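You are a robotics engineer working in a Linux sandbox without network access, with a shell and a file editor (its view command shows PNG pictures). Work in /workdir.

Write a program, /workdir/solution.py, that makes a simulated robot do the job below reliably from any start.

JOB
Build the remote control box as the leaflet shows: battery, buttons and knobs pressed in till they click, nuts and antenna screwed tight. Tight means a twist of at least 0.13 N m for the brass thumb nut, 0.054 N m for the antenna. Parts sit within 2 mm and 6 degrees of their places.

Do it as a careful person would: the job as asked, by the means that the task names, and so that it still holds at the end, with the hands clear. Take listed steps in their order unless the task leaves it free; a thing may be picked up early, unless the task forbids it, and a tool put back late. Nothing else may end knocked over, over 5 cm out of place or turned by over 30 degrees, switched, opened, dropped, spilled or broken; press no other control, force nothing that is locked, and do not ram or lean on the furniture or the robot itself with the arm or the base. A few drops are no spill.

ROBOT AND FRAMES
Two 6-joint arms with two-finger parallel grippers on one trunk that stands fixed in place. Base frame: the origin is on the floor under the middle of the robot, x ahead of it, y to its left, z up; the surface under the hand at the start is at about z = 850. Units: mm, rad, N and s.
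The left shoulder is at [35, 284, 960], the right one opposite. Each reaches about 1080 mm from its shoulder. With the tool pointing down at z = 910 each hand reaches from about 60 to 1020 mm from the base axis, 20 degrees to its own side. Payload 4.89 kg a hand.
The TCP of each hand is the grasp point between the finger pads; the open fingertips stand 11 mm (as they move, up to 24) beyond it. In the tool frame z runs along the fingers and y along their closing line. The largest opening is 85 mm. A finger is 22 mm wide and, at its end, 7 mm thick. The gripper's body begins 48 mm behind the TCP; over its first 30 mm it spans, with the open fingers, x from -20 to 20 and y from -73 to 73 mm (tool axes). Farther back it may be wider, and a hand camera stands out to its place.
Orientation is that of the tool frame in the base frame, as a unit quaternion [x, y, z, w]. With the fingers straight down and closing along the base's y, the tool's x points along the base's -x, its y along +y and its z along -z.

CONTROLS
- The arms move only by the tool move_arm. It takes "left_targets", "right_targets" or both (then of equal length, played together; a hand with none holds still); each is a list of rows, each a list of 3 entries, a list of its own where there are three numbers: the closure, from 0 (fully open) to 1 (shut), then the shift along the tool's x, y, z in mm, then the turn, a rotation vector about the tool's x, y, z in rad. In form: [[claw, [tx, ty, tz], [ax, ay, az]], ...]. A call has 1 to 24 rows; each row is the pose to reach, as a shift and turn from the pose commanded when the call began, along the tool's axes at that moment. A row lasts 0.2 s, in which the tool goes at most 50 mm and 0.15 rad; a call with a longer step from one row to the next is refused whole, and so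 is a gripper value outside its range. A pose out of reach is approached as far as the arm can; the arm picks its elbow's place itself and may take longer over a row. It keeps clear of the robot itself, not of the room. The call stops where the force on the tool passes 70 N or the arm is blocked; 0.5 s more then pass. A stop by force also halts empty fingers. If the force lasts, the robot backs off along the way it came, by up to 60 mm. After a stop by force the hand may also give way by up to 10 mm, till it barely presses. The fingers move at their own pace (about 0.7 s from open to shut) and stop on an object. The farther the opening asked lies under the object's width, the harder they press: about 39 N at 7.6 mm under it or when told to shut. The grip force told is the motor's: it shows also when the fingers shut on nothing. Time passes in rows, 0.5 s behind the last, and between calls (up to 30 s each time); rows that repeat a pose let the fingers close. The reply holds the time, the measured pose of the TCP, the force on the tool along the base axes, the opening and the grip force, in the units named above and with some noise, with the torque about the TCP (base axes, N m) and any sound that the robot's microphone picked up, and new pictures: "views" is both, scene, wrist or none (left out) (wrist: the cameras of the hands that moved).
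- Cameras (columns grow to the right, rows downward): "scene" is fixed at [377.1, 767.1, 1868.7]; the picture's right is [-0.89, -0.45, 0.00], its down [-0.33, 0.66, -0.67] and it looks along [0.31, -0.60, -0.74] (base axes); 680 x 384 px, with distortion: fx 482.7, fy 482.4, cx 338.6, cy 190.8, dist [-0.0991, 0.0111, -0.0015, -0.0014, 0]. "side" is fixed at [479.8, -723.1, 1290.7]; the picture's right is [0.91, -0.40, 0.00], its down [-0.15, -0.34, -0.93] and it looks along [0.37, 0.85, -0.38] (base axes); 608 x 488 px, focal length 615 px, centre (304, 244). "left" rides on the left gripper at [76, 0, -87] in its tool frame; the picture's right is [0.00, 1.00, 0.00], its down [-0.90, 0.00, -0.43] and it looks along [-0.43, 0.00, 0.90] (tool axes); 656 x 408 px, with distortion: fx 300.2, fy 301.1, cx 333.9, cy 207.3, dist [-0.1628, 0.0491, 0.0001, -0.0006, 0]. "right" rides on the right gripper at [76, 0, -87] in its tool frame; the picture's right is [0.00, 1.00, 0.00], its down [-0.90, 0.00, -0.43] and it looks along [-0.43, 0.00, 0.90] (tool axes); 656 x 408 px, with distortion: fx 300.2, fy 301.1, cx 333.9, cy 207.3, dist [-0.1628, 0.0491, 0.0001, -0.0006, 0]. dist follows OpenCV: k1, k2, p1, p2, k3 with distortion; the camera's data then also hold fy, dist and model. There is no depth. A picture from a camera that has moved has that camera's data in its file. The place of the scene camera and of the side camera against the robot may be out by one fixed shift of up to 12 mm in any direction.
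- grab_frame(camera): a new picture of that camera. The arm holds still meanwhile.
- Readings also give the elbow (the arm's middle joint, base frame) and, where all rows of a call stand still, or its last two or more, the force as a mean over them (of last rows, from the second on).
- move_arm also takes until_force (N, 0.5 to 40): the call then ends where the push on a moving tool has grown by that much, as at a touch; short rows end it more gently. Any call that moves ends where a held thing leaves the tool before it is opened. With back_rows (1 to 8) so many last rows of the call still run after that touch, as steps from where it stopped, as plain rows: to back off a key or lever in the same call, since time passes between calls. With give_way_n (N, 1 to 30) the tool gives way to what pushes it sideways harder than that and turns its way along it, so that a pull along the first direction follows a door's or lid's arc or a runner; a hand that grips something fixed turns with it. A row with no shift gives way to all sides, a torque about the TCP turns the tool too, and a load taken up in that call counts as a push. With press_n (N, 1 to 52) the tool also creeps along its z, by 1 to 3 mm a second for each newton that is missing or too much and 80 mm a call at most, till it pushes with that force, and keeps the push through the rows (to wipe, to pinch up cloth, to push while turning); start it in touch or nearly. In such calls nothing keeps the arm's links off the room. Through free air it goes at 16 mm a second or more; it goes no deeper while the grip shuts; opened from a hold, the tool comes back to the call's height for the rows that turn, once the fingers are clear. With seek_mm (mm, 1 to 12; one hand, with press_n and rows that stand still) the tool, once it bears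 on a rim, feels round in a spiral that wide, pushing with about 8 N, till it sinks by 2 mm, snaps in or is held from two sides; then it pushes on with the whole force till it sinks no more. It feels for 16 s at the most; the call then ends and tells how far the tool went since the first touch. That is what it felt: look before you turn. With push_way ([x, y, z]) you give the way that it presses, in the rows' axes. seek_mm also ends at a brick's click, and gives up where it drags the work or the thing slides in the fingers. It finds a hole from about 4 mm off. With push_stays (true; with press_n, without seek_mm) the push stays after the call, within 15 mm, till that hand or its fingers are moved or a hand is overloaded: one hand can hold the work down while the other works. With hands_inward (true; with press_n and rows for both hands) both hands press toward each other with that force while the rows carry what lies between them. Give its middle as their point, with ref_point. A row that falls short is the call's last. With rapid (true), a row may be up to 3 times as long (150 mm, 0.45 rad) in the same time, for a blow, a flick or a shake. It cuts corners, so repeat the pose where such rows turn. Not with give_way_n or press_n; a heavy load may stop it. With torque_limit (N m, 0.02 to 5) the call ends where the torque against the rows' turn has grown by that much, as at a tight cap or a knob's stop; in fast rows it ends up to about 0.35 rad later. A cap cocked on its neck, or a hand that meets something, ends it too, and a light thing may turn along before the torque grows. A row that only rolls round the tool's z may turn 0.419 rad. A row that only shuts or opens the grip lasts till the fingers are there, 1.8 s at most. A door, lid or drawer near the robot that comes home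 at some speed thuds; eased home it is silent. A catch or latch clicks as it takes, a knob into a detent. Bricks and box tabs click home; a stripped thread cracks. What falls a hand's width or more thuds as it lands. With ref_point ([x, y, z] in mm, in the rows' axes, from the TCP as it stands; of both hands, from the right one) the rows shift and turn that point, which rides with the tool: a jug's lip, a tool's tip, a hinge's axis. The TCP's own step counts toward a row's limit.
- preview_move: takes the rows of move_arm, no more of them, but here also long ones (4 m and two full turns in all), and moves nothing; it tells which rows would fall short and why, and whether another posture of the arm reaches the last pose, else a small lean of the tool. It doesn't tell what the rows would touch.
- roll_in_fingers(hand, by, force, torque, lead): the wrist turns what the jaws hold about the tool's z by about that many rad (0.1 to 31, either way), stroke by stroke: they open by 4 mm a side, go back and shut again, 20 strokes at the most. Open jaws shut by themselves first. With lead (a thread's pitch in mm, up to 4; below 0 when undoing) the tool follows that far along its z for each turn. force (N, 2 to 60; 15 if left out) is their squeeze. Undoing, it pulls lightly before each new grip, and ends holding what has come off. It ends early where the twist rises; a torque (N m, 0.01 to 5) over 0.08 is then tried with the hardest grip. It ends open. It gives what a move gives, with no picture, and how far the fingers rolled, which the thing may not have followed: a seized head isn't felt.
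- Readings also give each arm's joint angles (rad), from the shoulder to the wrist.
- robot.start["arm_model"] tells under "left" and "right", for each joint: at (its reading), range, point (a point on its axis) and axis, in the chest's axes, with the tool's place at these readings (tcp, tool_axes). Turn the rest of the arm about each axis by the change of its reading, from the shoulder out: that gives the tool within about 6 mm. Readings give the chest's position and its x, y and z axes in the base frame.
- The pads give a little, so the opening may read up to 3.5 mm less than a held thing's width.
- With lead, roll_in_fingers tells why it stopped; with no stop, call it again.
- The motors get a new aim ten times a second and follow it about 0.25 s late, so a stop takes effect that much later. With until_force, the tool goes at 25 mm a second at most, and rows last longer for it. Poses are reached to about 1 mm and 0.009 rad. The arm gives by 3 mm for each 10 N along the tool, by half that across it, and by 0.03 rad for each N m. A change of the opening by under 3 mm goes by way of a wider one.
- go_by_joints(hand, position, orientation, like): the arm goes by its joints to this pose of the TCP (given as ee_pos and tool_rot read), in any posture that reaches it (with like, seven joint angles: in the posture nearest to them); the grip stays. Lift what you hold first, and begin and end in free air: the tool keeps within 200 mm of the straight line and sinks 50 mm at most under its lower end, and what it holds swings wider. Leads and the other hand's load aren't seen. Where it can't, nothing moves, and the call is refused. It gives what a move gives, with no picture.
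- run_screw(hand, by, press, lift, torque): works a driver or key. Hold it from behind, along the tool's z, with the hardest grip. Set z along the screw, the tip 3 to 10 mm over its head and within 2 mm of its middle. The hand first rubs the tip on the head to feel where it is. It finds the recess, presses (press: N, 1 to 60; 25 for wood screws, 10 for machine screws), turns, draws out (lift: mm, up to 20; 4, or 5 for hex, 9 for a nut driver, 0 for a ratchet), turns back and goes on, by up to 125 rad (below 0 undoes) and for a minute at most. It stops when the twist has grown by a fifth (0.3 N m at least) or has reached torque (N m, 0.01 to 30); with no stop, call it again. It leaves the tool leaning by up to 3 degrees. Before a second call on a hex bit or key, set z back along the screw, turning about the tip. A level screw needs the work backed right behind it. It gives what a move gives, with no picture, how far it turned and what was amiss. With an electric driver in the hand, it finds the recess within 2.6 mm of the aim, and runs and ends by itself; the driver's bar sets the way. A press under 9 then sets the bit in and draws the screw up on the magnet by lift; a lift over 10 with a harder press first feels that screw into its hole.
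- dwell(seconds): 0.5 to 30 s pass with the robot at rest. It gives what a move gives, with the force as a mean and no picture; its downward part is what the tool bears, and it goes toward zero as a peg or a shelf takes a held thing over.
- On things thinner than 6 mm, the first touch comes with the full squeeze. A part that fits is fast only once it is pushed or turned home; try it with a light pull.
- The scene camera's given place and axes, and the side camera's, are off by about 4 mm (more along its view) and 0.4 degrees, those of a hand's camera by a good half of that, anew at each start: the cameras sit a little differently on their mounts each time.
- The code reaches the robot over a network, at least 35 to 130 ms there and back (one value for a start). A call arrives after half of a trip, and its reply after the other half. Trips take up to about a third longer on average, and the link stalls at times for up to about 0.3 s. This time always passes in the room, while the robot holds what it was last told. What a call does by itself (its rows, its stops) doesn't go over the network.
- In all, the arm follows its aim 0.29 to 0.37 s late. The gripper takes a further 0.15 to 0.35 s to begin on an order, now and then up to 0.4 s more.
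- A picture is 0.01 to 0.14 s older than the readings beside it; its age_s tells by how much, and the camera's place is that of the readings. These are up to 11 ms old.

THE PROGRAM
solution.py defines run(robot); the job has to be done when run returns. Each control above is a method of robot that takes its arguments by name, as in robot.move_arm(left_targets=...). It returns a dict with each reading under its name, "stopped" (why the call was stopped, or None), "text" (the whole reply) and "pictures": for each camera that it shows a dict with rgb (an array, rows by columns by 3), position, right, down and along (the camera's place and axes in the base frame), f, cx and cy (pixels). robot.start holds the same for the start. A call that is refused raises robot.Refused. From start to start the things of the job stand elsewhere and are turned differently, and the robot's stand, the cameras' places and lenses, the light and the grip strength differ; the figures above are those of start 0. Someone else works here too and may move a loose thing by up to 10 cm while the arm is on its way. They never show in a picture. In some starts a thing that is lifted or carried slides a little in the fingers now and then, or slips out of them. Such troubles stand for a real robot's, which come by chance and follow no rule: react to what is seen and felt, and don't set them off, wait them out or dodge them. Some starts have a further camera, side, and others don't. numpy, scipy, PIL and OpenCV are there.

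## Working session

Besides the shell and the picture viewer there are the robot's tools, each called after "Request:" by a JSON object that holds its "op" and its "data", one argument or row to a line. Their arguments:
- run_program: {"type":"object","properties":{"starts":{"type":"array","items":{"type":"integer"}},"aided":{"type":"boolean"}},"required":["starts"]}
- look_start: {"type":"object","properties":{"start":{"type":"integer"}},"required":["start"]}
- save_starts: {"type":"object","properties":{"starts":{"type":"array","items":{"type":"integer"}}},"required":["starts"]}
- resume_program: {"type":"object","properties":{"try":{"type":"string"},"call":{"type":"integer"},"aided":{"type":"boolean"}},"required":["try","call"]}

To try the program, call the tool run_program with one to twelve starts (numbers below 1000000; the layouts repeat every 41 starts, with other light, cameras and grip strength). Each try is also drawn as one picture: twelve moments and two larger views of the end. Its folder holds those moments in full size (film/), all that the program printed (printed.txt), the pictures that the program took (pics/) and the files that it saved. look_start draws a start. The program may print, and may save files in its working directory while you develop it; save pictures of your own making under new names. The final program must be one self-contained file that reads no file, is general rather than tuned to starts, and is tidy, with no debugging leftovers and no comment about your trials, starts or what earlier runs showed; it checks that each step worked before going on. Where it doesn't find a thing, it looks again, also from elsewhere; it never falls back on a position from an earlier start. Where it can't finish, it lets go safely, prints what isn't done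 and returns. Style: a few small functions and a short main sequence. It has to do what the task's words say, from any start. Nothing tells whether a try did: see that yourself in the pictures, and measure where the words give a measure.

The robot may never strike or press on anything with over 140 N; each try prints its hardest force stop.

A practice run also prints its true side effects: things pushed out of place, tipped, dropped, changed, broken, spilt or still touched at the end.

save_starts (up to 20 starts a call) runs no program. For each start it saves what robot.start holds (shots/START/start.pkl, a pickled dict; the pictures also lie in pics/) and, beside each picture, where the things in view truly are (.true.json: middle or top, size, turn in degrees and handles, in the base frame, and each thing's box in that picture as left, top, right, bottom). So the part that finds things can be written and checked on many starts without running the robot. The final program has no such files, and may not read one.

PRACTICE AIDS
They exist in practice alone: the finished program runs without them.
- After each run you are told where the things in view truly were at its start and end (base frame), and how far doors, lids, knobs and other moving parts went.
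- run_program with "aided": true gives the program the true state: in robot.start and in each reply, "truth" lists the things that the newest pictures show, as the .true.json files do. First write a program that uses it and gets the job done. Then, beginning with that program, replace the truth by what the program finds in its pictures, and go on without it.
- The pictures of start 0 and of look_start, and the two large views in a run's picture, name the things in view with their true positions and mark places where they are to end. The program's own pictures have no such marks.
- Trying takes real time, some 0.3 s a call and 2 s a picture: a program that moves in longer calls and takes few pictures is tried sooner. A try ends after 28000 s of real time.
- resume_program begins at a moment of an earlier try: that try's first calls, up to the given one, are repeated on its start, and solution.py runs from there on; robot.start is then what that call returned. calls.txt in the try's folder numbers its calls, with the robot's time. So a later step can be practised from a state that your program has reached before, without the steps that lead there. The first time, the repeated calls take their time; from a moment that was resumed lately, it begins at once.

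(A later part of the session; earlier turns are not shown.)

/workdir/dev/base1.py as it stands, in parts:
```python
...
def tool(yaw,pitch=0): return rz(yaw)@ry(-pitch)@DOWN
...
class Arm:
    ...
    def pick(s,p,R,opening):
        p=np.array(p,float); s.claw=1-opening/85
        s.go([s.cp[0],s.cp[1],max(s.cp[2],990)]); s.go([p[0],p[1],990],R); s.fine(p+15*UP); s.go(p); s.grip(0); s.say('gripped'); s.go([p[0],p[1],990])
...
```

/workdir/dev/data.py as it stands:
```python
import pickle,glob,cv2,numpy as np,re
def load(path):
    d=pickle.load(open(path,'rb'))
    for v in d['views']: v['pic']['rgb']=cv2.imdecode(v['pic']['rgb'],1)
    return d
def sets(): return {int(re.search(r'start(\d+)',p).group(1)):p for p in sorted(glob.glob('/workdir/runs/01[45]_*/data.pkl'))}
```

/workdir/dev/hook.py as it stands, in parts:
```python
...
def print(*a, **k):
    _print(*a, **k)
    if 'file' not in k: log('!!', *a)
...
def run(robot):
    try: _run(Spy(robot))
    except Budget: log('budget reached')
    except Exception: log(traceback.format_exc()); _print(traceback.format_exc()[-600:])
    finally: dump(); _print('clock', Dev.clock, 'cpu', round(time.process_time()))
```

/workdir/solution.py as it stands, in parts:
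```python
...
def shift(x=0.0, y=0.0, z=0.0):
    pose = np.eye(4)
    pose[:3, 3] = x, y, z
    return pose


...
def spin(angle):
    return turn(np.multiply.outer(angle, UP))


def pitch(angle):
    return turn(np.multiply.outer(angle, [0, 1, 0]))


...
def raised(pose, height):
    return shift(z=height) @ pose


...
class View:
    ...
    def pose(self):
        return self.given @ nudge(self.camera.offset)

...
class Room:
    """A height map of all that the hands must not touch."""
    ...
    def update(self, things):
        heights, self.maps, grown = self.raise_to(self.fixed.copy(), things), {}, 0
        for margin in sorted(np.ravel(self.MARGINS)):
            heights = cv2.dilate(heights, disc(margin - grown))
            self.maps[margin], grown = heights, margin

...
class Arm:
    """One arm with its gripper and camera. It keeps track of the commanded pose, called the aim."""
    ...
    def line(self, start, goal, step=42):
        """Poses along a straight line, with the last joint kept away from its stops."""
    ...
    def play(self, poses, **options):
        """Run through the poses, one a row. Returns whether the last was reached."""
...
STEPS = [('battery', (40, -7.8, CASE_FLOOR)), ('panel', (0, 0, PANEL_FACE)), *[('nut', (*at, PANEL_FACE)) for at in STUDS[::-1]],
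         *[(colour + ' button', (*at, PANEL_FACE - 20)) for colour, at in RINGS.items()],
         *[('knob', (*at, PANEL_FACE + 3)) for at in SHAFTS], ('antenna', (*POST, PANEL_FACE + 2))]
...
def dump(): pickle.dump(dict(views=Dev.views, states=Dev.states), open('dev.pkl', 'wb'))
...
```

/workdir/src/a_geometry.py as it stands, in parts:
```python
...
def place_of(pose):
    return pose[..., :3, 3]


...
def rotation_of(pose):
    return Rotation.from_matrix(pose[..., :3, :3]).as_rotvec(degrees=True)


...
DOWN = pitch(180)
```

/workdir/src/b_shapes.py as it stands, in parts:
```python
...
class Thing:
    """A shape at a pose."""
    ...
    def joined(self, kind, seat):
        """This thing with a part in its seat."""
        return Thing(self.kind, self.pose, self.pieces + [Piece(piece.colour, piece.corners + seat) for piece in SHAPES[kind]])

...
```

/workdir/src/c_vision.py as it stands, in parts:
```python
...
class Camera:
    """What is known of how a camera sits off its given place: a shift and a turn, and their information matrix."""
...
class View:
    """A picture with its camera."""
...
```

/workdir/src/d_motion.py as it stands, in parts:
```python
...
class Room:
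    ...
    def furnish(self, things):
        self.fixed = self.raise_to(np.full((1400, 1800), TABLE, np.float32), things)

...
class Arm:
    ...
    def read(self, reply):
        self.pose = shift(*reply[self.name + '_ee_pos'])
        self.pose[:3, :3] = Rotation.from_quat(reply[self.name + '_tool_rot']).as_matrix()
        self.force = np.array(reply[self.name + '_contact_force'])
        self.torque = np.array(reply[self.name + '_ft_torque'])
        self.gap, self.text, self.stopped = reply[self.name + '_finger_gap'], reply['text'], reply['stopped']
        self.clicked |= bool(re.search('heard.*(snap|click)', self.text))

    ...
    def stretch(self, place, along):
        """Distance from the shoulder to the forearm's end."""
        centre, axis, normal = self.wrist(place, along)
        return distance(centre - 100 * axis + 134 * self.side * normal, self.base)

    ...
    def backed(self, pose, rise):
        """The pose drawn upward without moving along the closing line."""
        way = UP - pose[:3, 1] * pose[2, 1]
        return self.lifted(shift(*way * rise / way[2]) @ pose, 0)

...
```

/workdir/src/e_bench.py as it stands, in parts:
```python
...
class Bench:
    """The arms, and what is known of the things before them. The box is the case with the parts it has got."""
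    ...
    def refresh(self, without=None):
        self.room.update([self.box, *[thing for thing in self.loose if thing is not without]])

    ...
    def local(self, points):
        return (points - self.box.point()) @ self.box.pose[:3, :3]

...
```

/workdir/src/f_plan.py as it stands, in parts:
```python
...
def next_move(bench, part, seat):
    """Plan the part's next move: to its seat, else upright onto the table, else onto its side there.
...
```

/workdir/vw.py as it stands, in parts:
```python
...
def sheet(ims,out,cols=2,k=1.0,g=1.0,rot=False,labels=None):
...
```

```bash
cd /workdir; cut -c1-250 runs/016_start33/log.txt
```

```text
> find_case #0 t0
   #1 t5 r 6r c0.00  p [ 543.4 -125.9 1121.2] tilt 0.3 yaw 90 f [-0.3 -0.5 -0.3] tz 0.03 gap 85.1 0.0 
   #2 t7 l 7r c0.00  p [   0.4   -1.3 1080.4] tilt 0.2 yaw 56 f [ 0.2  0.2 -1.1] tz 0.0 gap 85.4 0.0 
   #3 look left
> measure_box #3 t7 (-50, 0, 50)
   #4 t9 l 3r c0.00  p [   0.7    0.3 1009.4] tilt 0.1 yaw 56 f [-1.4 -0.3  0.2] tz -0.04 gap 85.4 0.0 
   #5 look left
   #6 t12 l 8r c0.00  p [   0.2    0.  1009.4] tilt 0.2 yaw 6 f [ 0.4  0.1 -0.3] tz -0.01 gap 85.4 0.1 
   #7 look left
   #8 t15 l 14r c0.00  p [  -0.4   -0.1 1010.3] tilt 0.2 yaw 106 f [0.  0.  0.3] tz 0.01 gap 85.4 0.0 
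   #9 look left
     support measure_box case [-0.6  2.4 -0. ] tilt 0 (err [-0.2 -1.  -0. ] true tilt 0) 0.73
< measure_box +8s cpu 1.4 
> find_panel #9 t15
   #10 t19 l 8r c0.00  p [-211.7  -20.9 1066.9] tilt 0.5 yaw 74 f [-0.9  1.4 -0.3] tz -0.03 gap 85.4 0.0 
   #11 look left
< find_panel +3s cpu 2.9 panel [-210.2    0.6   25.1] tilt 0 (err [ 0.  -0.7 -1.4] true tilt 0)
> measure_box #11 t19 (-50, 0, 50)
   #12 t24 l 8r c0.00  p [-398.7 -126.8 1119.4] tilt 0.3 yaw 90 f [-0.8  0.5 -0.1] tz 0.03 gap 85.4 0.0 
   #13 t29 r 18r c0.00  p [   0.8    0.  1008.5] tilt 0.0 yaw -177 f [ 0.2  0.4 -0.2] tz 0.03 gap 85.1 0.0 
   #14 look right
   #15 t31 r 8r c0.00  p [   0.1   -1.3 1010. ] tilt 0.2 yaw 133 f [0.7 0.3 0.8] tz -0.01 gap 85.1 0.0 
   #16 look right
   #17 t33 r 7r c0.00  p [  -0.7   -0.4 1010. ] tilt 0.2 yaw 83 f [-0.1 -1.3  0.5] tz -0.01 gap 85.1 0.2 
   #18 look right
     support measure_box case [-0.3 -0.6  0. ] tilt 0 (err [-0.9 -0.7 -0. ] true tilt 0) 0.75
< measure_box +15s cpu 1.1 
< find_case +33s cpu 8.5 
> install #18 t33 battery (40, -7.8, 12)
> survey #18 t33
   #19 t36 r 7r c0.00  p [ 199.4  -32.6 1060.2] tilt 0.2 yaw 121 f [-0.4  0.7 -0.3] tz 0.01 gap 85.1 0.0 
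   #20 look right
   #21 t38 r 6r c0.00  p [ 379.8  -29.8 1060.9] tilt 0.2 yaw 103 f [-0.3  0.1  1.1] tz -0.01 gap 85.1 0.0 
   #22 look right
   #23 t41 r 6r c0.00  p [ 352.7  160.5 1060. ] tilt 0.2 yaw 102 f [-0.5  0.7  0.3] tz 0.02 gap 85.1 0.0 
   #24 look right
     support find_leaflet leaflet [  0.5 100.    1.6] tilt 59 0.88
< survey +7s cpu 11.2 panel [-209.9    1.1   25.1] tilt 0 (err [ 0.  -0.7 -1.4] true tilt 0); red button [246.4 142.2   0. ] tilt 0 (err [-1.5 -1.  -0.3] true tilt 0); battery [272.  -58.4   9. ] tilt 0 (err [-0.9 -2.3 -0.4] true tilt 0); green butto
> look_closely #24 t41
   #25 t54 r 11r c0.00  p [255.6 -59.5 961.8] tilt 0.4 yaw 162 f [-0.2  0.2 -0.4] tz -0.02 gap 85.1 0.0 
   #26 look right
   #27 t58 r 12r c0.00  p [256.8 -58.4 959.2] tilt 0.2 yaw 72 f [-0.3  0.1 -0.3] tz 0.04 gap 85.1 0.1 
   #28 look right
< look_closely +17s cpu 13.8 battery [271.6 -58.5   9. ] tilt 0 (err [-1.  -1.9 -0.4] true tilt 0)
> next_move #28 t58 (40, -7.8, 12)
< next_move +0s cpu 3.5 left cost 23 direct True tilt 15/15 opening 40
> pick #28 t58
   #29 t78 r 11r c0.00  p [ 538.6 -128.4 1120.2] tilt 0.2 yaw 90 f [ 0.8 -0.1  0.6] tz 0.0 gap 85.1 0.1 
   #30 t84 l 22r c0.53  p [273.3 -58.1 930.5] tilt 15.1 yaw 4 f [-0.1  0.6 -0.1] tz 0.04 gap 40.2 0.1 
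   #31 t85 l 1r c0.53  p [273.4 -57.9 930.3] tilt 15.1 yaw 4 f [1.1 0.5 0. ] tz 0.0 gap 40.2 0.0 
   #32 look left
     support pick battery [272.  -57.4   9. ] tilt 0 (err [ 0.1 -2.3 -0.4] true tilt 0) 0.63
     support pick battery [271.6 -58.5   9. ] tilt 0 (err [-1.  -1.9 -0.4] true tilt 0) 0.68
   #33 t87 l 6r c0.53 {'until_force': 6} p [273.2 -56.6 904.5] tilt 15.1 yaw 4 f [ 0.3  0.5 -0.7] tz -0.02 gap 40.2 0.1 
   #34 t88 l 3r c0.53 {'until_force': 6} p [273.1 -56.5 897.4] tilt 15.1 yaw 4 f [-0.8  0.7  0.6] tz 0.01 gap 40.2 0.0 
   #35 t90 l 1r c1.00  p [273.1 -56.6 897.5] tilt 15.1 yaw 4 f [-0.2 -0.1  0.5] tz -0.01 gap 26.6 28.8 
   #36 t91 l 1r c1.00  p [273.1 -56.8 911.9] tilt 15.1 yaw 4 f [-0.1  0.1 -1.2] tz 0.01 gap 26.6 29.3 
< pick +33s cpu 0.9 
   #37 t93 l 9r c1.00  p [ 41.7  -7.2 915.7] tilt 14.8 yaw 0 f [ 0.  -0.2  0.4] tz 0.02 gap 26.6 28.8 
> insert #37 t93 (40, -7.8, 12)
> line_up #37 t93 (40, -7.8, 12)
   #38 look left
     support line_up battery [40.4 -7.1 26.5] tilt 1 (err [ 0.2 -2.7 -1. ] true tilt 0) 0.75
     support line_up case [0.6 0.8 0.2] tilt 0 (err [-0.  -1.3  0.2] true tilt 0) 0.62
< line_up +0s cpu 0.4 move [  0.22   0.57 -14.51] box [577.97  68.7  850.  ] held at [11.1  0.  36.9]
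   #39 t95 l 1r c1.00  p [ 40.5  -7.  912.7] tilt 15.7 yaw -0 f [-0.1  0.9 -1.2] tz -0.04 gap 26.6 28.8 
   #40 t97 l 6r c1.00 {'until_force': 8} p [ 40.7  -8.  906.7] tilt 15.6 yaw -0 f [0.6 2.  5.2] tz 0.05 gap 26.6 28.4 
   #41 t99 l 6r c1.00 {'until_force': 16} p [ 41.   -7.8 901.6] tilt 15.6 yaw -0 f [-1.3  3.1 13.5] tz 0.03 gap 26.6 28.5 heard: snap
   #42 t101 l 1r c0.62  p [ 40.9  -7.8 901.6] tilt 15.5 yaw -0 f [ 0.9 -0.5  0. ] tz 0.01 gap 32.5 0.2 
   #43 t102 l 1r c0.62  p [ 40.7  -7.9 916.4] tilt 15.5 yaw -0 f [-0.3  0.8 -0.3] tz -0.01 gap 32.5 0.0 
< insert +8s cpu 0.4 
> press_home #43 t102 battery (40, -7.8, 12)
< press_home +0s cpu 0.2 
< install +68s cpu 30.4 
> install #43 t102 panel (0, 0, 58)
> measure_box #43 t102 (-45, 45)
   #44 t104 l 6r c0.62  p [  -0.5    0.8 1011.7] tilt 0.2 yaw 11 f [-0.6  0.4  0.3] tz 0.0 gap 32.5 0.1 
   #45 look left
   #46 t108 l 12r c0.62  p [   0.3   -0.8 1009.1] tilt 0.3 yaw 101 f [ 0.6  0.2 -0.3] tz -0.01 gap 32.5 0.1 
   #47 look left
     support measure_box case [-0.1  0.1  0. ] tilt 0 (err [ 0.  -1.2  0. ] true tilt 0) 0.72
< measure_box +6s cpu 1.0 
> look_closely #47 t108
   #48 t111 l 7r c0.62  p [-210.4   -0.8  993.1] tilt 0.1 yaw 120 f [ 0.6 -0.3  0. ] tz -0.01 gap 32.5 0.1 
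   #49 look left
   #50 t114 l 12r c0.62  p [-211.    -0.2  992.9] tilt 0.1 yaw 30 f [ 0.1  0.  -0.2] tz 0.0 gap 32.5 0.1 
   #51 look left
     support look_closely panel [-210.6    0.3   25.7] tilt 0 (err [ 0.  -0.7 -0.8] true tilt 0) 0.73
< look_closely +6s cpu 0.6 panel [-210.6    0.3   25.7] tilt 0 (err [ 0.  -0.7 -0.8] true tilt 0)
> next_move #51 t114 (0, 0, 58)
< next_move +0s cpu 0.2 left cost 3 direct True tilt 0/0 opening 20
> pick #51 t114
   #52 t117 l 9r c0.76  p [-205.3   -7.1  950.3] tilt 0.3 yaw 90 f [ 0.3 -0.6 -0.4] tz -0.02 gap 20.3 0.0 
   #53 t118 l 1r c0.76  p [-205.3   -7.1  950.3] tilt 0.4 yaw 90 f [-0.2 -0.2  0.1] tz -0.01 gap 20.3 0.0 
   #54 look left
     support pick panel [-210.6    0.3   25.7] tilt 0 (err [ 0.1 -0.7 -0.8] true tilt 0) 0.73
     support pick panel [-210.6    0.3   25.7] tilt 0 (err [ 0.  -0.7 -0.8] true tilt 0) 0.73
   #55 t121 l 6r c0.76 {'until_force': 6} p [-209.1   -5.2  925.4] tilt 0.3 yaw 90 f [ 0.1  0.5 -0.5] tz 0.0 gap 20.3 0.1 
   #56 t122 l 3r c0.76 {'until_force': 6} p [-210.3   -4.3  916.6] tilt 0.4 yaw 90 f [ 0.6  0.3 -0.5] tz 0.0 gap 20.3 0.1 
   #57 t124 l 1r c1.00  p [-210.1   -4.6  916.6] tilt 0.4 yaw 90 f [-0.2  0.3 -0.7] tz -0.02 gap 6.2 27.9 
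   #58 t125 l 1r c1.00  p [-209.9   -5.   931.1] tilt 0.4 yaw 90 f [-0.6 -0.4 -1.9] tz -0.02 gap 6.2 27.7 
< pick +11s cpu 1.2 
   #59 t128 l 9r c1.00  p [  1.8  -6.2 965.2] tilt 0.2 yaw 90 f [-0.2  0.1 -1.8] tz -0.01 gap 6.2 28.1 
> insert #59 t128 (0, 0, 58)
> line_up #59 t128 (0, 0, 58)
   #60 look left
     support line_up panel [-0.  -1.5 74.1] tilt 0 (err [ 0.5 -0.2 -0.4] true tilt 0) 0.76
< line_up +0s cpu 0.9 move [  1.29  -0.1  -15.92] box [578.02  68.77 850.  ] held at [-4.8  2.  40.9]
   #61 t129 l 1r c1.00  p [  1.2  -4.9 959.6] tilt 0.5 yaw 90 f [-0.3 -0.1 -1.5] tz -0.01 gap 6.2 28.0 
   #62 t131 l 6r c1.00 {'until_force': 8} p [  1.5  -4.5 952.8] tilt 0.5 yaw 90 f [-0.2 -1.7 -1.9] tz -0.01 gap 6.2 27.7 
   #63 t133 l 6r c1.00 {'until_force': 6} p [  1.5  -4.8 948.7] tilt 0.4 yaw 90 f [ 0.6 -0.3 -2.8] tz -0.01 gap 6.2 27.8 stopped in row 6 (left hand): TOUCH
   #64 t134 l 1r c0.86  p [  1.5  -4.8 948.9] tilt 0.4 yaw 90 f [-0.8  0.2 -0.4] tz -0.01 gap 12.0 0.1 
   #65 t135 l 1r c0.86  p [  2.8  -4.6 970.6] tilt 0.4 yaw 90 f [0.1 0.7 0.7] tz 0.01 gap 12.0 0.1 
< insert +8s cpu 0.9 
> check_panel #65 t135 (0, 0, 58)
   #66 t137 l 4r c0.86  p [   0.3    0.6 1028.1] tilt 0.2 yaw 101 f [ 0.3 -0.2  0.1] tz 0.0 gap 12.0 0.0 
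   #67 look left
   #68 t140 l 11r c0.86  p [   0.3    0.2 1028.4] tilt 0.3 yaw 11 f [0.  0.3 0.2] tz -0.01 gap 12.0 0.1 
   #69 look left
     support check_panel panel [ 0.1  0.1 57.6] tilt 0 (err [ 0.1 -0.3 -0.9] true tilt 0) 0.64
< check_panel +5s cpu 1.4 
< install +38s cpu 5.6 
budget reached
```

```bash
cd /workdir && sed -n 20,75p runs/016_start8/log.txt | cut -c1-330; cat /tmp/mock_all.txt
```

```text
   #13 t30 r 16r c0.00  p [   0.6    0.2 1010.6] tilt 0.1 yaw 165 f [-0.2 -0.3  0.6] tz 0.01 gap 85.2 0.1 
   #14 look right
   #15 t32 r 8r c0.00  p [  -0.    -0.5 1009.8] tilt 0.2 yaw 114 f [-0.2 -0.3 -0.4] tz 0.03 gap 85.2 0.1 
   #16 look right
   #17 t35 r 7r c0.00  p [  -0.7    0.6 1009. ] tilt 0.2 yaw 65 f [0.2 0.8 0.1] tz -0.01 gap 85.2 0.0 
   #18 look right
     support measure_box case [-0.4 -0.3 -0. ] tilt 0 (err [-0.8  0.3 -0. ] true tilt 0) 0.73
< measure_box +16s cpu 1.3 
< find_case +35s cpu 7.8 
> install #18 t35 battery (40, -7.8, 12)
> survey #18 t35
   #19 t38 r 8r c0.00  p [ 199.5  -30.3 1061. ] tilt 0.2 yaw 111 f [-0.5  0.2  0.2] tz 0.01 gap 85.2 0.1 
   #20 look right
   #21 t40 r 6r c0.00  p [ 379.4  -29.4 1059.1] tilt 0.2 yaw 102 f [ 0.   0.  -1.1] tz 0.01 gap 85.2 0.1 
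   #22 look right
   #23 t43 r 6r c0.00  p [ 350.8  161.3 1058.8] tilt 0.1 yaw 88 f [-0.8 -0.6  0.3] tz 0.01 gap 85.2 0.0 
   #24 look right
     support find_leaflet leaflet [  0.1 100.2   0.5] tilt 59 0.9
< survey +8s cpu 32.4 panel [-224.8  -75.6   22.7] tilt 8 (err [-0.1  1.5 -0.9] true tilt 8); red button [185.2  61.6   9. ] tilt 0 (err [-1.2  0.8 -0.3] true tilt 0); battery [321.2 -71.3   6.7] tilt 24 (err [ 0.  -0.   0.7] true tilt 25); green button [234.9  61.9   9. ] tilt 0 (err [-0.2  0.5 -0.3] true tilt 0); blue button [
> look_closely #24 t43
   #25 t75 r 9r c0.00  p [329.1 -86.8 957.7] tilt 0.2 yaw 111 f [ 0.3 -0.3  0.7] tz 0.0 gap 85.2 0.1 
   #26 look right
   #27 t80 r 15r c0.00  p [330.1 -84.5 956. ] tilt 0.2 yaw -140 f [ 0.4  0.4 -0.5] tz 0.0 gap 85.2 0.1 
   #28 look right
   #29 t86 r 24r c0.00  p [329.6 -84.7 957. ] tilt 0.2 yaw 33 f [0.7 0.5 0.1] tz -0.05 gap 85.2 0.0 
   #30 t87 r 4r c0.00  p [329.6 -84.7 957. ] tilt 0.1 yaw 0 f [-0.4  0.3 -0.7] tz 0.01 gap 85.2 0.0 
   #31 look right
< look_closely +44s cpu 17.9 battery [320.5 -71.1   6. ] tilt 26 (err [ 0.6  0.  -0.3] true tilt 25)
> next_move #31 t87 (40, -7.8, 12)
< next_move +0s cpu 0.3 left cost 8 direct False tilt 26/0 opening 40
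> pick #31 t87
   #32 t109 r 16r c0.00  p [ 534.8   23.4 1120.3] tilt 0.1 yaw 90 f [ 0.8 -0.2  0.5] tz 0.01 gap 85.2 0.0 
   #33 t114 l 23r c0.53  p [346.4 -80.4 974.5] tilt 26.1 yaw 61 f [-0.1 -0.4  0.3] tz 0.02 gap 40.5 0.1 left hand out of reach, approached as far as the arm can: row 22 (row 22: the arm would meet the other arm; short by 21.0 mm and 0.0 rad)
!! trouble: the left arm was stopped: out of reach
> recover #33 t114
   #34 t116 l 1r c0.45  p [346.4 -80.5 974.7] tilt 26.1 yaw 61 f [ 0.7 -0.5 -0.3] tz 0.02 gap 46.5 0.1 
   #35 t117 l 2r c0.45  p [ 367.3 -104.3 1033.9] tilt 25.9 yaw 61 f [-0.3 -0.4  0. ] tz -0.03 gap 46.5 0.2 
< recover +2s cpu 0.3 
> install #35 t117 battery (40, -7.8, 12)
> look_closely #35 t117
   #36 t122 l 20r c0.45  p [-128.9 -642.1 1119.7] tilt 0.2 yaw 90 f [-0.6  0.1  0.3] tz -0.03 gap 46.5 0.0 
   #37 t125 r 10r c0.00  p [329.6 -83.9 956.7] tilt 0.1 yaw 111 f [-0.2 -0.2 -0.1] tz 0.01 gap 85.2 0.1 
   #38 look right
   #39 t129 r 15r c0.00  p [328.8 -84.5 955.8] tilt 0.2 yaw -140 f [0.  0.3 1. ] tz 0.02 gap 85.2 0.1 
   #40 look right
   #41 t135 r 24r c0.00  p [327.7 -84.9 955.7] tilt 0.2 yaw 25 f [ 0.  -0.2  0.5] tz 0.02 gap 85.2 0.0 
   #42 t136 r 3r c0.00  p [328.9 -85.  955.5] tilt 0.1 yaw 0 f [1.5 0.2 0.4] tz 0.01 gap 85.2 0.1 
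   #43 look right
< look_closely +19s cpu 16.9 battery [320.3 -71.2   5.9] tilt 26 (err [ 0.6  0.2 -0.4] true tilt 25)
> next_move #43 t136 (40, -7.8, 12)
< next_move +0s cpu 0.3 left cost 9 direct False tilt 26/0 opening 40
> pick #43 t136
   #44 t157 r 16r c0.00  p [ 535.4   22.8 1119.3] tilt 0.1 yaw 90 f [-0.4 -0.5 -0.1] tz 0.03 gap 85.2 0.0 
   #45 t162 l 23r c0.53  p [345.3 -79.2 972.2] tilt 26.3 yaw 61 f [ 0.2 -0.1 -1.2] tz 0.02 gap 40.3 0.1 left hand out of reach, approached as far as the arm can: row 22 (row 22: the arm would meet the other arm; short by 19.0 mm and 0.0 rad)
!! trouble: the left arm was stopped: out of reach
> recover #45 t162
the box is built
== start 1 clock 845 calls 360 pics 63 cpu 67 not home []
the box is built
== start 2 clock 828 calls 346 pics 63 cpu 58 not home []
the box is built
== start 3 clock 818 calls 355 pics 67 cpu 71 not home []
the box is built
== start 4 clock 1042 calls 452 pics 71 cpu 68 not home []
the box is built
== start 5 clock 1018 calls 435 pics 71 cpu 75 not home []
the box is built
== start 6 clock 770 calls 346 pics 67 cpu 64 not home []
```

```bash
cd /workdir && python3 - <<'E'
import cv2,vw
ims=[cv2.imread(f'shots/{s}/pics/000_scene.png')[:,:,::-1] for s in (8,33,14,0,4,27)]
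vw.sheet(ims,'v/a.png',cols=2,labels=[8,33,14,0,4,27],g=0.8)
E
grep -v "look l\|look r" runs/016_start0/log.txt | sed -n '/pick #/,$p' | cut -c1-210 | grep -v "^>" | head -48
```

```text
   #29 t71 r 14r c0.00  p [ 588.7 -375.7 1119.8] tilt 0.3 yaw 90 f [-0.2  0.  -0.2] tz -0.01 gap 85.3 0.1 
   #30 t77 l 21r c0.53  p [297.7 -66.4 929.4] tilt 9.9 yaw 70 f [-0.7 -0.4 -0.2] tz -0.02 gap 40.4 0.1 
   #31 t78 l 1r c0.53  p [297.4 -66.3 929.3] tilt 9.9 yaw 70 f [ 0.5  0.5 -0.9] tz -0.02 gap 40.4 0.1 
     support pick battery [297.9 -66.8   9. ] tilt 0 (err [ 2.2 -0.3 -0.4] true tilt 0) 0.64
     support pick battery [299.2 -66.8   9. ] tilt 0 (err [ 2.2 -1.6 -0.4] true tilt 0) 0.71
   #33 t80 l 6r c0.53 {'until_force': 6} p [297.4 -68.5 903.3] tilt 9.9 yaw 70 f [-0.2 -0.5 -0.7] tz 0.0 gap 40.4 0.0 
   #34 t81 l 3r c0.53 {'until_force': 6} p [297.6 -68.5 895.8] tilt 9.9 yaw 70 f [ 0.9  0.5 -0.8] tz -0.02 gap 40.4 0.0 
   #35 t83 l 1r c1.00  p [297.7 -68.5 896. ] tilt 10.0 yaw 70 f [0.4 0.1 0.6] tz 0.0 gap 26.4 38.9 
   #36 t84 l 1r c1.00  p [297.6 -68.5 911.4] tilt 9.9 yaw 70 f [ 0.3  0.1 -1.1] tz -0.01 gap 26.4 38.9 
< pick +20s cpu 0.8 
   #37 t88 l 12r c1.00  p [ 39.1  -9.4 913.3] tilt 10.1 yaw -0 f [0.3 0.6 0.1] tz 0.01 gap 26.4 38.6 
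     support line_up battery [40.3 -8.7 25.6] tilt 1 (err [ 0.9 -2.2 -0.9] true tilt 0) 0.7
     support line_up case [-0.3  0.2  0.6] tilt 0 (err [ 1.  -0.9  0.6] true tilt 0) 0.54
< line_up +0s cpu 0.3 move [  0.66   0.59 -13.86] box [828.98 119.07 850.  ] held at [ 4.8  0.  36.7]
   #39 t89 l 1r c1.00  p [ 38.8  -8.7 910.7] tilt 11.2 yaw -0 f [ 0.7  0.6 -1.4] tz 0.02 gap 26.4 39.0 
   #40 t91 l 6r c1.00 {'until_force': 8} p [ 38.   -8.4 905.7] tilt 11.0 yaw -0 f [-5.8  2.5  3.8] tz -0.01 gap 26.4 39.3 
   #41 t93 l 6r c1.00 {'until_force': 16} p [ 38.1  -8.6 900.4] tilt 10.7 yaw 0 f [-3.8  2.6  8.8] tz 0.01 gap 26.4 38.9 heard: snap
   #42 t95 l 1r c0.62  p [ 38.1  -8.6 900.4] tilt 10.7 yaw 0 f [-0.3  0.5  0.6] tz 0.0 gap 32.7 0.1 
   #43 t96 l 1r c0.62  p [ 39.3  -6.9 918.1] tilt 10.7 yaw 0 f [-0.2  0.6 -0.4] tz -0.01 gap 32.7 0.1 
< insert +8s cpu 0.4 
< press_home +0s cpu 0.2 
< install +60s cpu 19.9 
   #44 t99 l 7r c0.62  p [  -0.8    0.4 1010.2] tilt 0.1 yaw 24 f [ 1.  -0.3 -0.5] tz 0.05 gap 32.7 0.1 
   #46 t102 l 11r c0.62  p [  -0.5    0.4 1010.5] tilt 0.2 yaw 114 f [-0.1 -0.9 -0.3] tz 0.0 gap 32.7 0.0 
     support measure_box case [ 0.1 -0.1  0. ] tilt 0 (err [ 0.9 -0.   0. ] true tilt 0) 0.74
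< measure_box +6s cpu 1.2 
   #48 t106 l 6r c0.62  p [-183.7  -69.3  991.9] tilt 0.1 yaw 125 f [-0.7  0.  -0.4] tz 0.02 gap 32.7 0.1 
   #50 t110 l 11r c0.62  p [-182.1  -69.8  991.8] tilt 0.1 yaw 35 f [ 0.6 -0.1 -0.2] tz 0.01 gap 32.7 0.2 
     support look_closely panel [-182.5  -69.3   23. ] tilt 12 (err [ 0.9 -0.2 -0.7] true tilt 12) 0.56
< look_closely +8s cpu 0.9 panel [-182.5  -69.3   23. ] tilt 12 (err [ 0.9 -0.2 -0.7] true tilt 12)
< next_move +0s cpu 0.3 left cost 8 direct True tilt 12/0 opening 20
   #52 t116 l 20r c0.76  p [-177.3  -83.5  948.7] tilt 12.2 yaw 178 f [-0.6 -0.7  0.6] tz 0.0 gap 20.4 0.1 
   #53 t118 l 1r c0.76  p [-177.3  -83.6  948.7] tilt 12.2 yaw 178 f [-0.5 -0.1 -1.2] tz -0.01 gap 20.4 0.2 
     support pick panel [-182.6  -69.4   23. ] tilt 12 (err [ 0.8 -0.1 -0.7] true tilt 12) 0.74
     support pick panel [-182.5  -69.3   23. ] tilt 12 (err [ 0.9 -0.2 -0.7] true tilt 12) 0.56
   #55 t120 l 6r c0.76 {'until_force': 6} p [-177.6  -77.9  921.6] tilt 12.2 yaw 178 f [-0.3  0.3 -0.5] tz -0.01 gap 20.4 0.0 
   #56 t122 l 3r c0.76 {'until_force': 6} p [-177.3  -75.8  912.7] tilt 12.2 yaw 178 f [-0.2 -0.7  0.5] tz -0.01 gap 20.4 0.0 
   #57 t123 l 1r c1.00  p [-177.3  -76.   912.8] tilt 12.0 yaw 178 f [-1.7  0.1  0.1] tz 0.04 gap 6.4 37.5 
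   #58 t124 l 1r c1.00  p [-176.7  -75.4  927.9] tilt 12.0 yaw 178 f [ 0.1 -0.1 -2.1] tz -0.02 gap 6.4 37.7 
< pick +14s cpu 1.3 
   #59 t128 l 15r c1.00  p [  0.6  -6.5 966.4] tilt 0.3 yaw 90 f [ 0.4 -0.6 -2.1] tz 0.01 gap 6.4 38.0 
     support line_up panel [-2.   0.  76.3] tilt 1 (err [ 0.9 -0.2 -0.2] true tilt 1) 0.77
< line_up +0s cpu 0.8 move [ -0.32  -0.81 -18.01] box [828.85 118.96 850.  ] held at [-5.2  2.  40.3]
   #61 t130 l 1r c1.00  p [  2.2  -7.1 958.8] tilt 1.3 yaw 90 f [-1.   0.4 -2.1] tz -0.01 gap 6.4 37.9 
   #62 t132 l 6r c1.00 {'until_force': 8} p [  1.8  -6.4 949.9] tilt 1.3 yaw 90 f [-0.3  0.8 -2.5] tz 0.06 gap 6.4 37.7 
   #63 t134 l 6r c1.00 {'until_force': 6} p [  2.   -6.2 947.4] tilt 1.4 yaw 90 f [0.2 1.4 0.3] tz 0.08 gap 6.4 37.8 stopped in row 5 (left hand): TOUCH
   #64 t135 l 1r c0.86  p [  3.4  -6.7 947.4] tilt 1.4 yaw 90 f [ 0.  -0.3 -0.7] tz -0.01 gap 12.1 0.0 
   #65 t136 l 1r c0.86  p [  3.2  -6.8 971.1] tilt 1.4 yaw 90 f [0.5 0.3 1. ] tz -0.02 gap 12.1 0.1 
```

View /workdir/v/a.png

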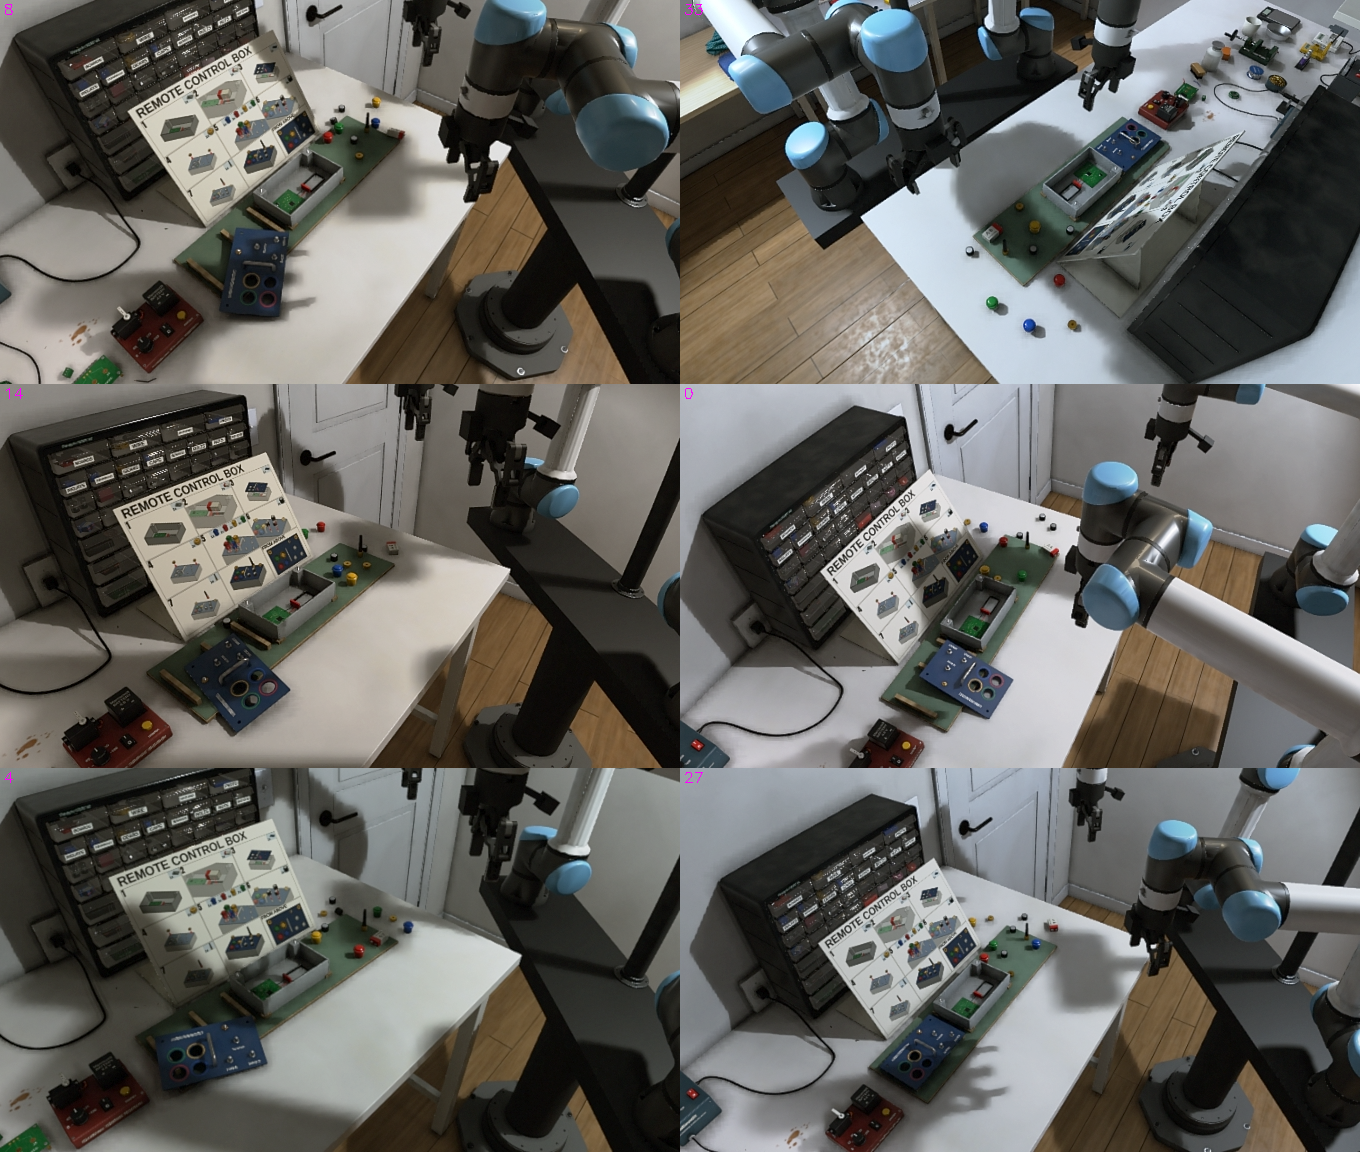

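```bash
cd /workdir && cat >> dev/lib.py <<'E'
import json
def runviews(run):
    d=pickle.load(open(f'/workdir/runs/{run}/dev.pkl','rb')); out={}; cams={'left':Camera(),'right':Camera()}
    for v in d['views']:
        f=f"/workdir/runs/{run}/pics/{v['call']:03d}_{v['arm']}"; out[v['call']]=(f,v)
    def get(call):
        f,v=out[call]; pic=json.load(open(f+'.json')); pic['rgb']=cv2.imread(f+'.png')[:,:,::-1].copy(); c=cams[v['arm']]; c.offset=v['offset'].copy()
        w=View(pic,types.SimpleNamespace(camera=c,pose=v['tool'],gap=v['gap'])); w.raw=pic['rgb']; w.meta=v; w.tool=v['tool']; return w
    return get,d
def bench_of(run,call=None):
    d=pickle.load(open(f'/workdir/runs/{run}/dev.pkl','rb')); s=int(run.split('start')[1])%41
    b=Bench(types.SimpleNamespace(start=pickle.load(open(f'/workdir/shots/{s%40}/start.pkl','rb'))))
    st=d['states'][max(k for k in d['states'] if call is None or k<=call)]
    v=[v for v in d['views'] if call is None or v['call']<=call][-1]
    b.furnish(v['box'], ()); b.fixtures = [Thing(*t) for t in st['fixtures']]; b.room.furnish([Thing('board', b.box.pose), *b.fixtures]); b.loose = [Thing(*t) for t in v['loose']]
    for (kind, seat), _ in zip(STEPS, st['seats']):
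        b.box = (Thing('closed case', b.box.pose) if kind == 'panel' else b.box).joined(kind, seat); b.seats.append(seat)
    b.refresh(); return b
E
cat > /tmp/t.py <<'E'
exec(open('/workdir/dev/lib.py').read())
b=bench_of('016_start33',54); part=[t for t in b.loose if t.kind=='panel'][0]
plan,_=next_move(b,part,(0,0,58)); a=plan.arm
print(b.local(place_of(plan.pick)), b.local(place_of(a.backed(plan.pick,35))), a.stretch(place_of(plan.pick),plan.pick[:3,2]),a.base)
get,d=runviews('016_start33')
for c in (49,51,54): print(rotation_of(get(c).tool@DOWN), place_of(get(c).tool))
E
python3 /tmp/t.py; grep -n "pick #\|next_move" -A3 runs/016_start14/log.txt | cut -c1-150 | head -40
```

```text
[-208.36   -5.92   66.64] [-208.21   -5.92  101.64] 458.57298416779787 [ 59.9 420.  960.1]
45:> next_move #28 t81 (40, -7.8, 12)
46:< next_move +0s cpu 0.6 right cost 9 direct True tilt 0/0 opening 40
47:> pick #28 t81
48-   #29 t88 r 15r c0.53  p [378.6 -40.  921.1] tilt 0.2 yaw 175 f [ 0.3 -0.7 -0.2] tz 0.02 gap 40.4 0.1 
49-   #30 t89 r 1r c0.53  p [378.7 -40.  921.2] tilt 0.0 yaw 175 f [ 0.4  0.8 -0.1] tz 0.03 gap 40.4 0.1 
50-   #31 look right
--
92:> next_move #53 t134 (0, 0, 58)
93:< next_move +0s cpu 0.2 left cost 12 direct True tilt 9/16 opening 20
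94:> pick #53 t134
95-   #54 t139 l 13r c0.76  p [-220.3  -73.1  948.8] tilt 8.6 yaw 125 f [-0.1  0.8  0.2] tz -0.01 gap 20.4 0.0 
96-   #55 t140 l 1r c0.76  p [-220.3  -73.1  948.6] tilt 8.6 yaw 125 f [ 0.2  0.3 -0.5] tz 0.03 gap 20.4 0.2 
97-   #56 look leftTraceback (most recent call last):
  File "/tmp/t.py", line 6, in <module>
    for c in (49,51,54): print(rotation_of(get(c).tool@DOWN), place_of(get(c).tool))
                                           ~~~^^^
  File "<string>", line 53, in get
FileNotFoundError: [Errno 2] No such file or directory: '/workdir/runs/016_start33/pics/049_left.json'
```

```bash
cd /workdir && ls runs/016_start33/pics | grep png | tr '\n' ' '; sed -n 48,58p runs/016_start33/calls.txt; cat > /tmp/t.py <<'E'
exec(open('/workdir/dev/lib.py').read())
d=pickle.load(open('/workdir/runs/016_start33/dev.pkl','rb'))
for v in d['views']:
    if v['call'] in (49,51,54): print(v['call'],rotation_of(v['tool']@DOWN), place_of(v['tool']), [place_of(p) for k,p in v['loose'] if k=='panel'])
E
python3 /tmp/t.py; sed -n 94,104p runs/016_start14/log.txt | cut -c1-200
```

```text
000_left.png 000_right.png 000_scene.png 000_side.png 004_left.png 006_left.png 008_left.png 011_left.png 013_left.png 017_right.png 020_right.png 022_right.png 025_right.png 027_right.png 029_right.png 032_right.png 034_right.png 040_left.png 047_left.png 056_left.png 059_left.png 061_left.png 064_left.png 067_left.png 075_left.png 083_left.png 085_left.png 48 110.6 s move_arm
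49 110.7 s grab_frame
50 113.9 s move_arm
51 114.0 s grab_frame
52 117.3 s move_arm
53 118.2 s move_arm
54 118.2 s grab_frame
55 120.9 s move_arm
56 122.2 s move_arm
57 123.8 s move_arm
58 125.0 s move_arm
49 [ 0.    0.12 29.91] [577.  279.2 993.1] [array([578.09, 279.27, 875.05])]
51 [ -0.     0.12 -60.1 ] [577.6 279.8 992.9] [array([578.09, 279.27, 875.05])]
54 [ 0.34 -0.11 -0.  ] [570.7 274.1 950.3] [array([578.05, 279.34, 875.71])]
> pick #53 t134
   #54 t139 l 13r c0.76  p [-220.3  -73.1  948.8] tilt 8.6 yaw 125 f [-0.1  0.8  0.2] tz -0.01 gap 20.4 0.0 
   #55 t140 l 1r c0.76  p [-220.3  -73.1  948.6] tilt 8.6 yaw 125 f [ 0.2  0.3 -0.5] tz 0.03 gap 20.4 0.2 
   #56 look left
     support pick panel [-222.7  -68.2   22.3] tilt 10 (err [ 0.6 -1.2 -1.3] true tilt 10) 0.75
     support pick panel [-222.7  -68.1   22.2] tilt 10 (err [ 0.6 -1.2 -1.4] true tilt 10) 0.74
   #57 t143 l 6r c0.76 {'until_force': 6} p [-219.5  -70.6  921.3] tilt 8.6 yaw 125 f [-0.2  0.3 -0.7] tz 0.0 gap 20.4 0.1 
   #58 t144 l 3r c0.76 {'until_force': 6} p [-219.7  -69.5  913.5] tilt 8.6 yaw 125 f [-0.2  0.1  0.2] tz 0.0 gap 20.4 0.1 
   #59 t146 l 1r c1.00  p [-219.8  -69.5  913.6] tilt 8.6 yaw 125 f [0.6 0.3 0. ] tz 0.01 gap 6.1 30.7 
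   #60 t147 l 1r c1.00  p [-219.5  -69.8  928.5] tilt 8.5 yaw 125 f [-0.3  0.1 -2.2] tz 0.03 gap 6.1 30.4 
< pick +13s cpu 1.3 
```

```bash
cd /workdir && cat src/a_*.py src/b_*.py src/c_*.py src/d_*.py > solution.py && cat >> solution.py <<'E'

import pickle
def run(robot):
    room=Room(); out=[]; rng=np.random.default_rng(1)
    for name in ('right',):
        arm=Arm(robot,name,room); orig=arm.read; last={}
        def read(r): last.update(r); orig(r)
        arm.read=read
        def go(tag,*poses,step=42,**k):
            arm.play([p for a,b in zip([arm.aim,*poses],poses) for p in arm.line(a,b,step)],**k)
            out.append((tag,arm.aim.copy(),arm.pose.copy(),last[name+'_joint angles'],last['clock']))
        for k in range(10):
            g=shift(rng.uniform(450,560),rng.uniform(-330,-130),1050)@spin(rng.uniform(-70,70))@pitch(-15*(k%2))@DOWN
            go('travel',raised(g,50),g) if k%4<2 else go('direct',g)
            go('still',g)
            for j in range(4): go('down',raised(arm.aim,-4),step=1.5,until_force=5)
            for j in range(3): go('corr',shift(*(place_of(raised(g,-16))-place_of(arm.pose))*[1,1,0])@arm.aim)
            for j in range(2): go('down',raised(arm.aim,-3),step=1,until_force=5)
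            arm.aim=arm.aim.copy()
    pickle.dump(out,open('track.pkl','wb'))
E
```

```text
(no output)
```

Request:
{"op": "run_program", "data": {
  "starts": [0,14],
  "aided": true
}}

```text
start 0: the program ran to its end; ended at 146 s after 110 calls; force stops 0; side effects: none; picture: runs/017_start0/film.png
truly, at the start (base frame, mm): front panel middle [758.0, 302.0, 881.0], turned -2.0 degrees; nine-volt battery middle [760.0, -179.0, 868.0], turned -19.0 degrees; brass thumb nut middle [1052.0, -189.0, 856.0], turned 122.0 degrees; brass thumb nut middle [847.0, -10.0, 865.0], turned -79.0 degrees; green push button middle [789.0, -45.0, 873.0], turned -4.0 degrees; yellow push button middle [890.0, -15.0, 873.0], turned -90.0 degrees; red push button middle [899.0, -144.0, 873.0], turned -165.0 degrees; blue push button middle [989.0, -184.0, 864.0], turned 25.0 degrees; encoder knob middle [849.0, -313.0, 858.0], turned 49.0 degrees; encoder knob middle [799.0, -287.0, 858.0], turned 163.0 degrees; encoder knob middle [875.0, -204.0, 858.0], turned -4.0 degrees; antenna middle [830.0, -165.0, 892.0], turned -90.0 degrees; control case middle [828.0, 120.0, 886.0], turned -90.0 degrees; green project board middle [828.0, 120.0, 861.0], turned -90.0 degrees
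truly, at the end (base frame, mm): front panel middle [758.0, 302.0, 881.0], turned -2.0 degrees; nine-volt battery middle [760.0, -179.0, 868.0], turned -19.0 degrees; brass thumb nut middle [1052.0, -189.0, 856.0], turned 122.0 degrees; brass thumb nut middle [847.0, -10.0, 865.0], turned -79.0 degrees; green push button middle [789.0, -45.0, 873.0], turned -4.0 degrees; yellow push button middle [890.0, -15.0, 873.0], turned -90.0 degrees; red push button middle [899.0, -144.0, 873.0], turned -165.0 degrees; blue push button middle [989.0, -184.0, 864.0], turned 25.0 degrees; encoder knob middle [849.0, -313.0, 858.0], turned 49.0 degrees; encoder knob middle [799.0, -287.0, 858.0], turned 163.0 degrees; encoder knob middle [875.0, -204.0, 858.0], turned -4.0 degrees; antenna middle [830.0, -165.0, 892.0], turned -90.0 degrees; control case middle [828.0, 120.0, 886.0], turned -90.0 degrees; green project board middle [828.0, 120.0, 861.0], turned -90.0 degrees

start 14: the program ran to its end; ended at 145 s after 110 calls; force stops 0; side effects: none; picture: runs/017_start14/film.png
truly, at the start (base frame, mm): front panel middle [957.0, 236.0, 881.0], turned -55.0 degrees; nine-volt battery middle [550.0, -204.0, 859.0], turned 86.0 degrees; brass thumb nut middle [641.0, -112.0, 865.0], turned -86.0 degrees; brass thumb nut middle [690.0, -124.0, 865.0], turned 58.0 degrees; green push button middle [789.0, -308.0, 864.0], turned 176.0 degrees; yellow push button middle [692.0, -49.0, 873.0], turned -147.0 degrees; red push button middle [736.0, -344.0, 864.0], turned -26.0 degrees; blue push button middle [721.0, -89.0, 873.0], turned 118.0 degrees; encoder knob middle [982.0, 70.0, 867.0], turned -70.0 degrees; encoder knob middle [720.0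, -162.0, 867.0], turned 71.0 degrees; encoder knob middle [630.0, -211.0, 858.0], turned 69.0 degrees; antenna middle [647.0, -173.0, 892.0], turned -135.0 degrees
truly, at the end (base frame, mm): front panel middle [957.0, 236.0, 881.0], turned -55.0 degrees; nine-volt battery middle [550.0, -204.0, 859.0], turned 86.0 degrees; brass thumb nut middle [641.0, -112.0, 865.0], turned -86.0 degrees; brass thumb nut middle [690.0, -124.0, 865.0], turned 58.0 degrees; green push button middle [789.0, -308.0, 864.0], turned 176.0 degrees; yellow push button middle [692.0, -49.0, 873.0], turned -147.0 degrees; red push button middle [736.0, -344.0, 864.0], turned -26.0 degrees; blue push button middle [721.0, -89.0, 873.0], turned 118.0 degrees; encoder knob middle [982.0, 70.0, 867.0], turned -70.0 degrees; encoder knob middle [720.0, -162.0, 867.0], turned 71.0 degrees; encoder knob middle [630.0, -211.0, 858.0], turned 69.0 degrees; antenna middle [647.0, -173.0, 892.0], turned -135.0 degrees
```

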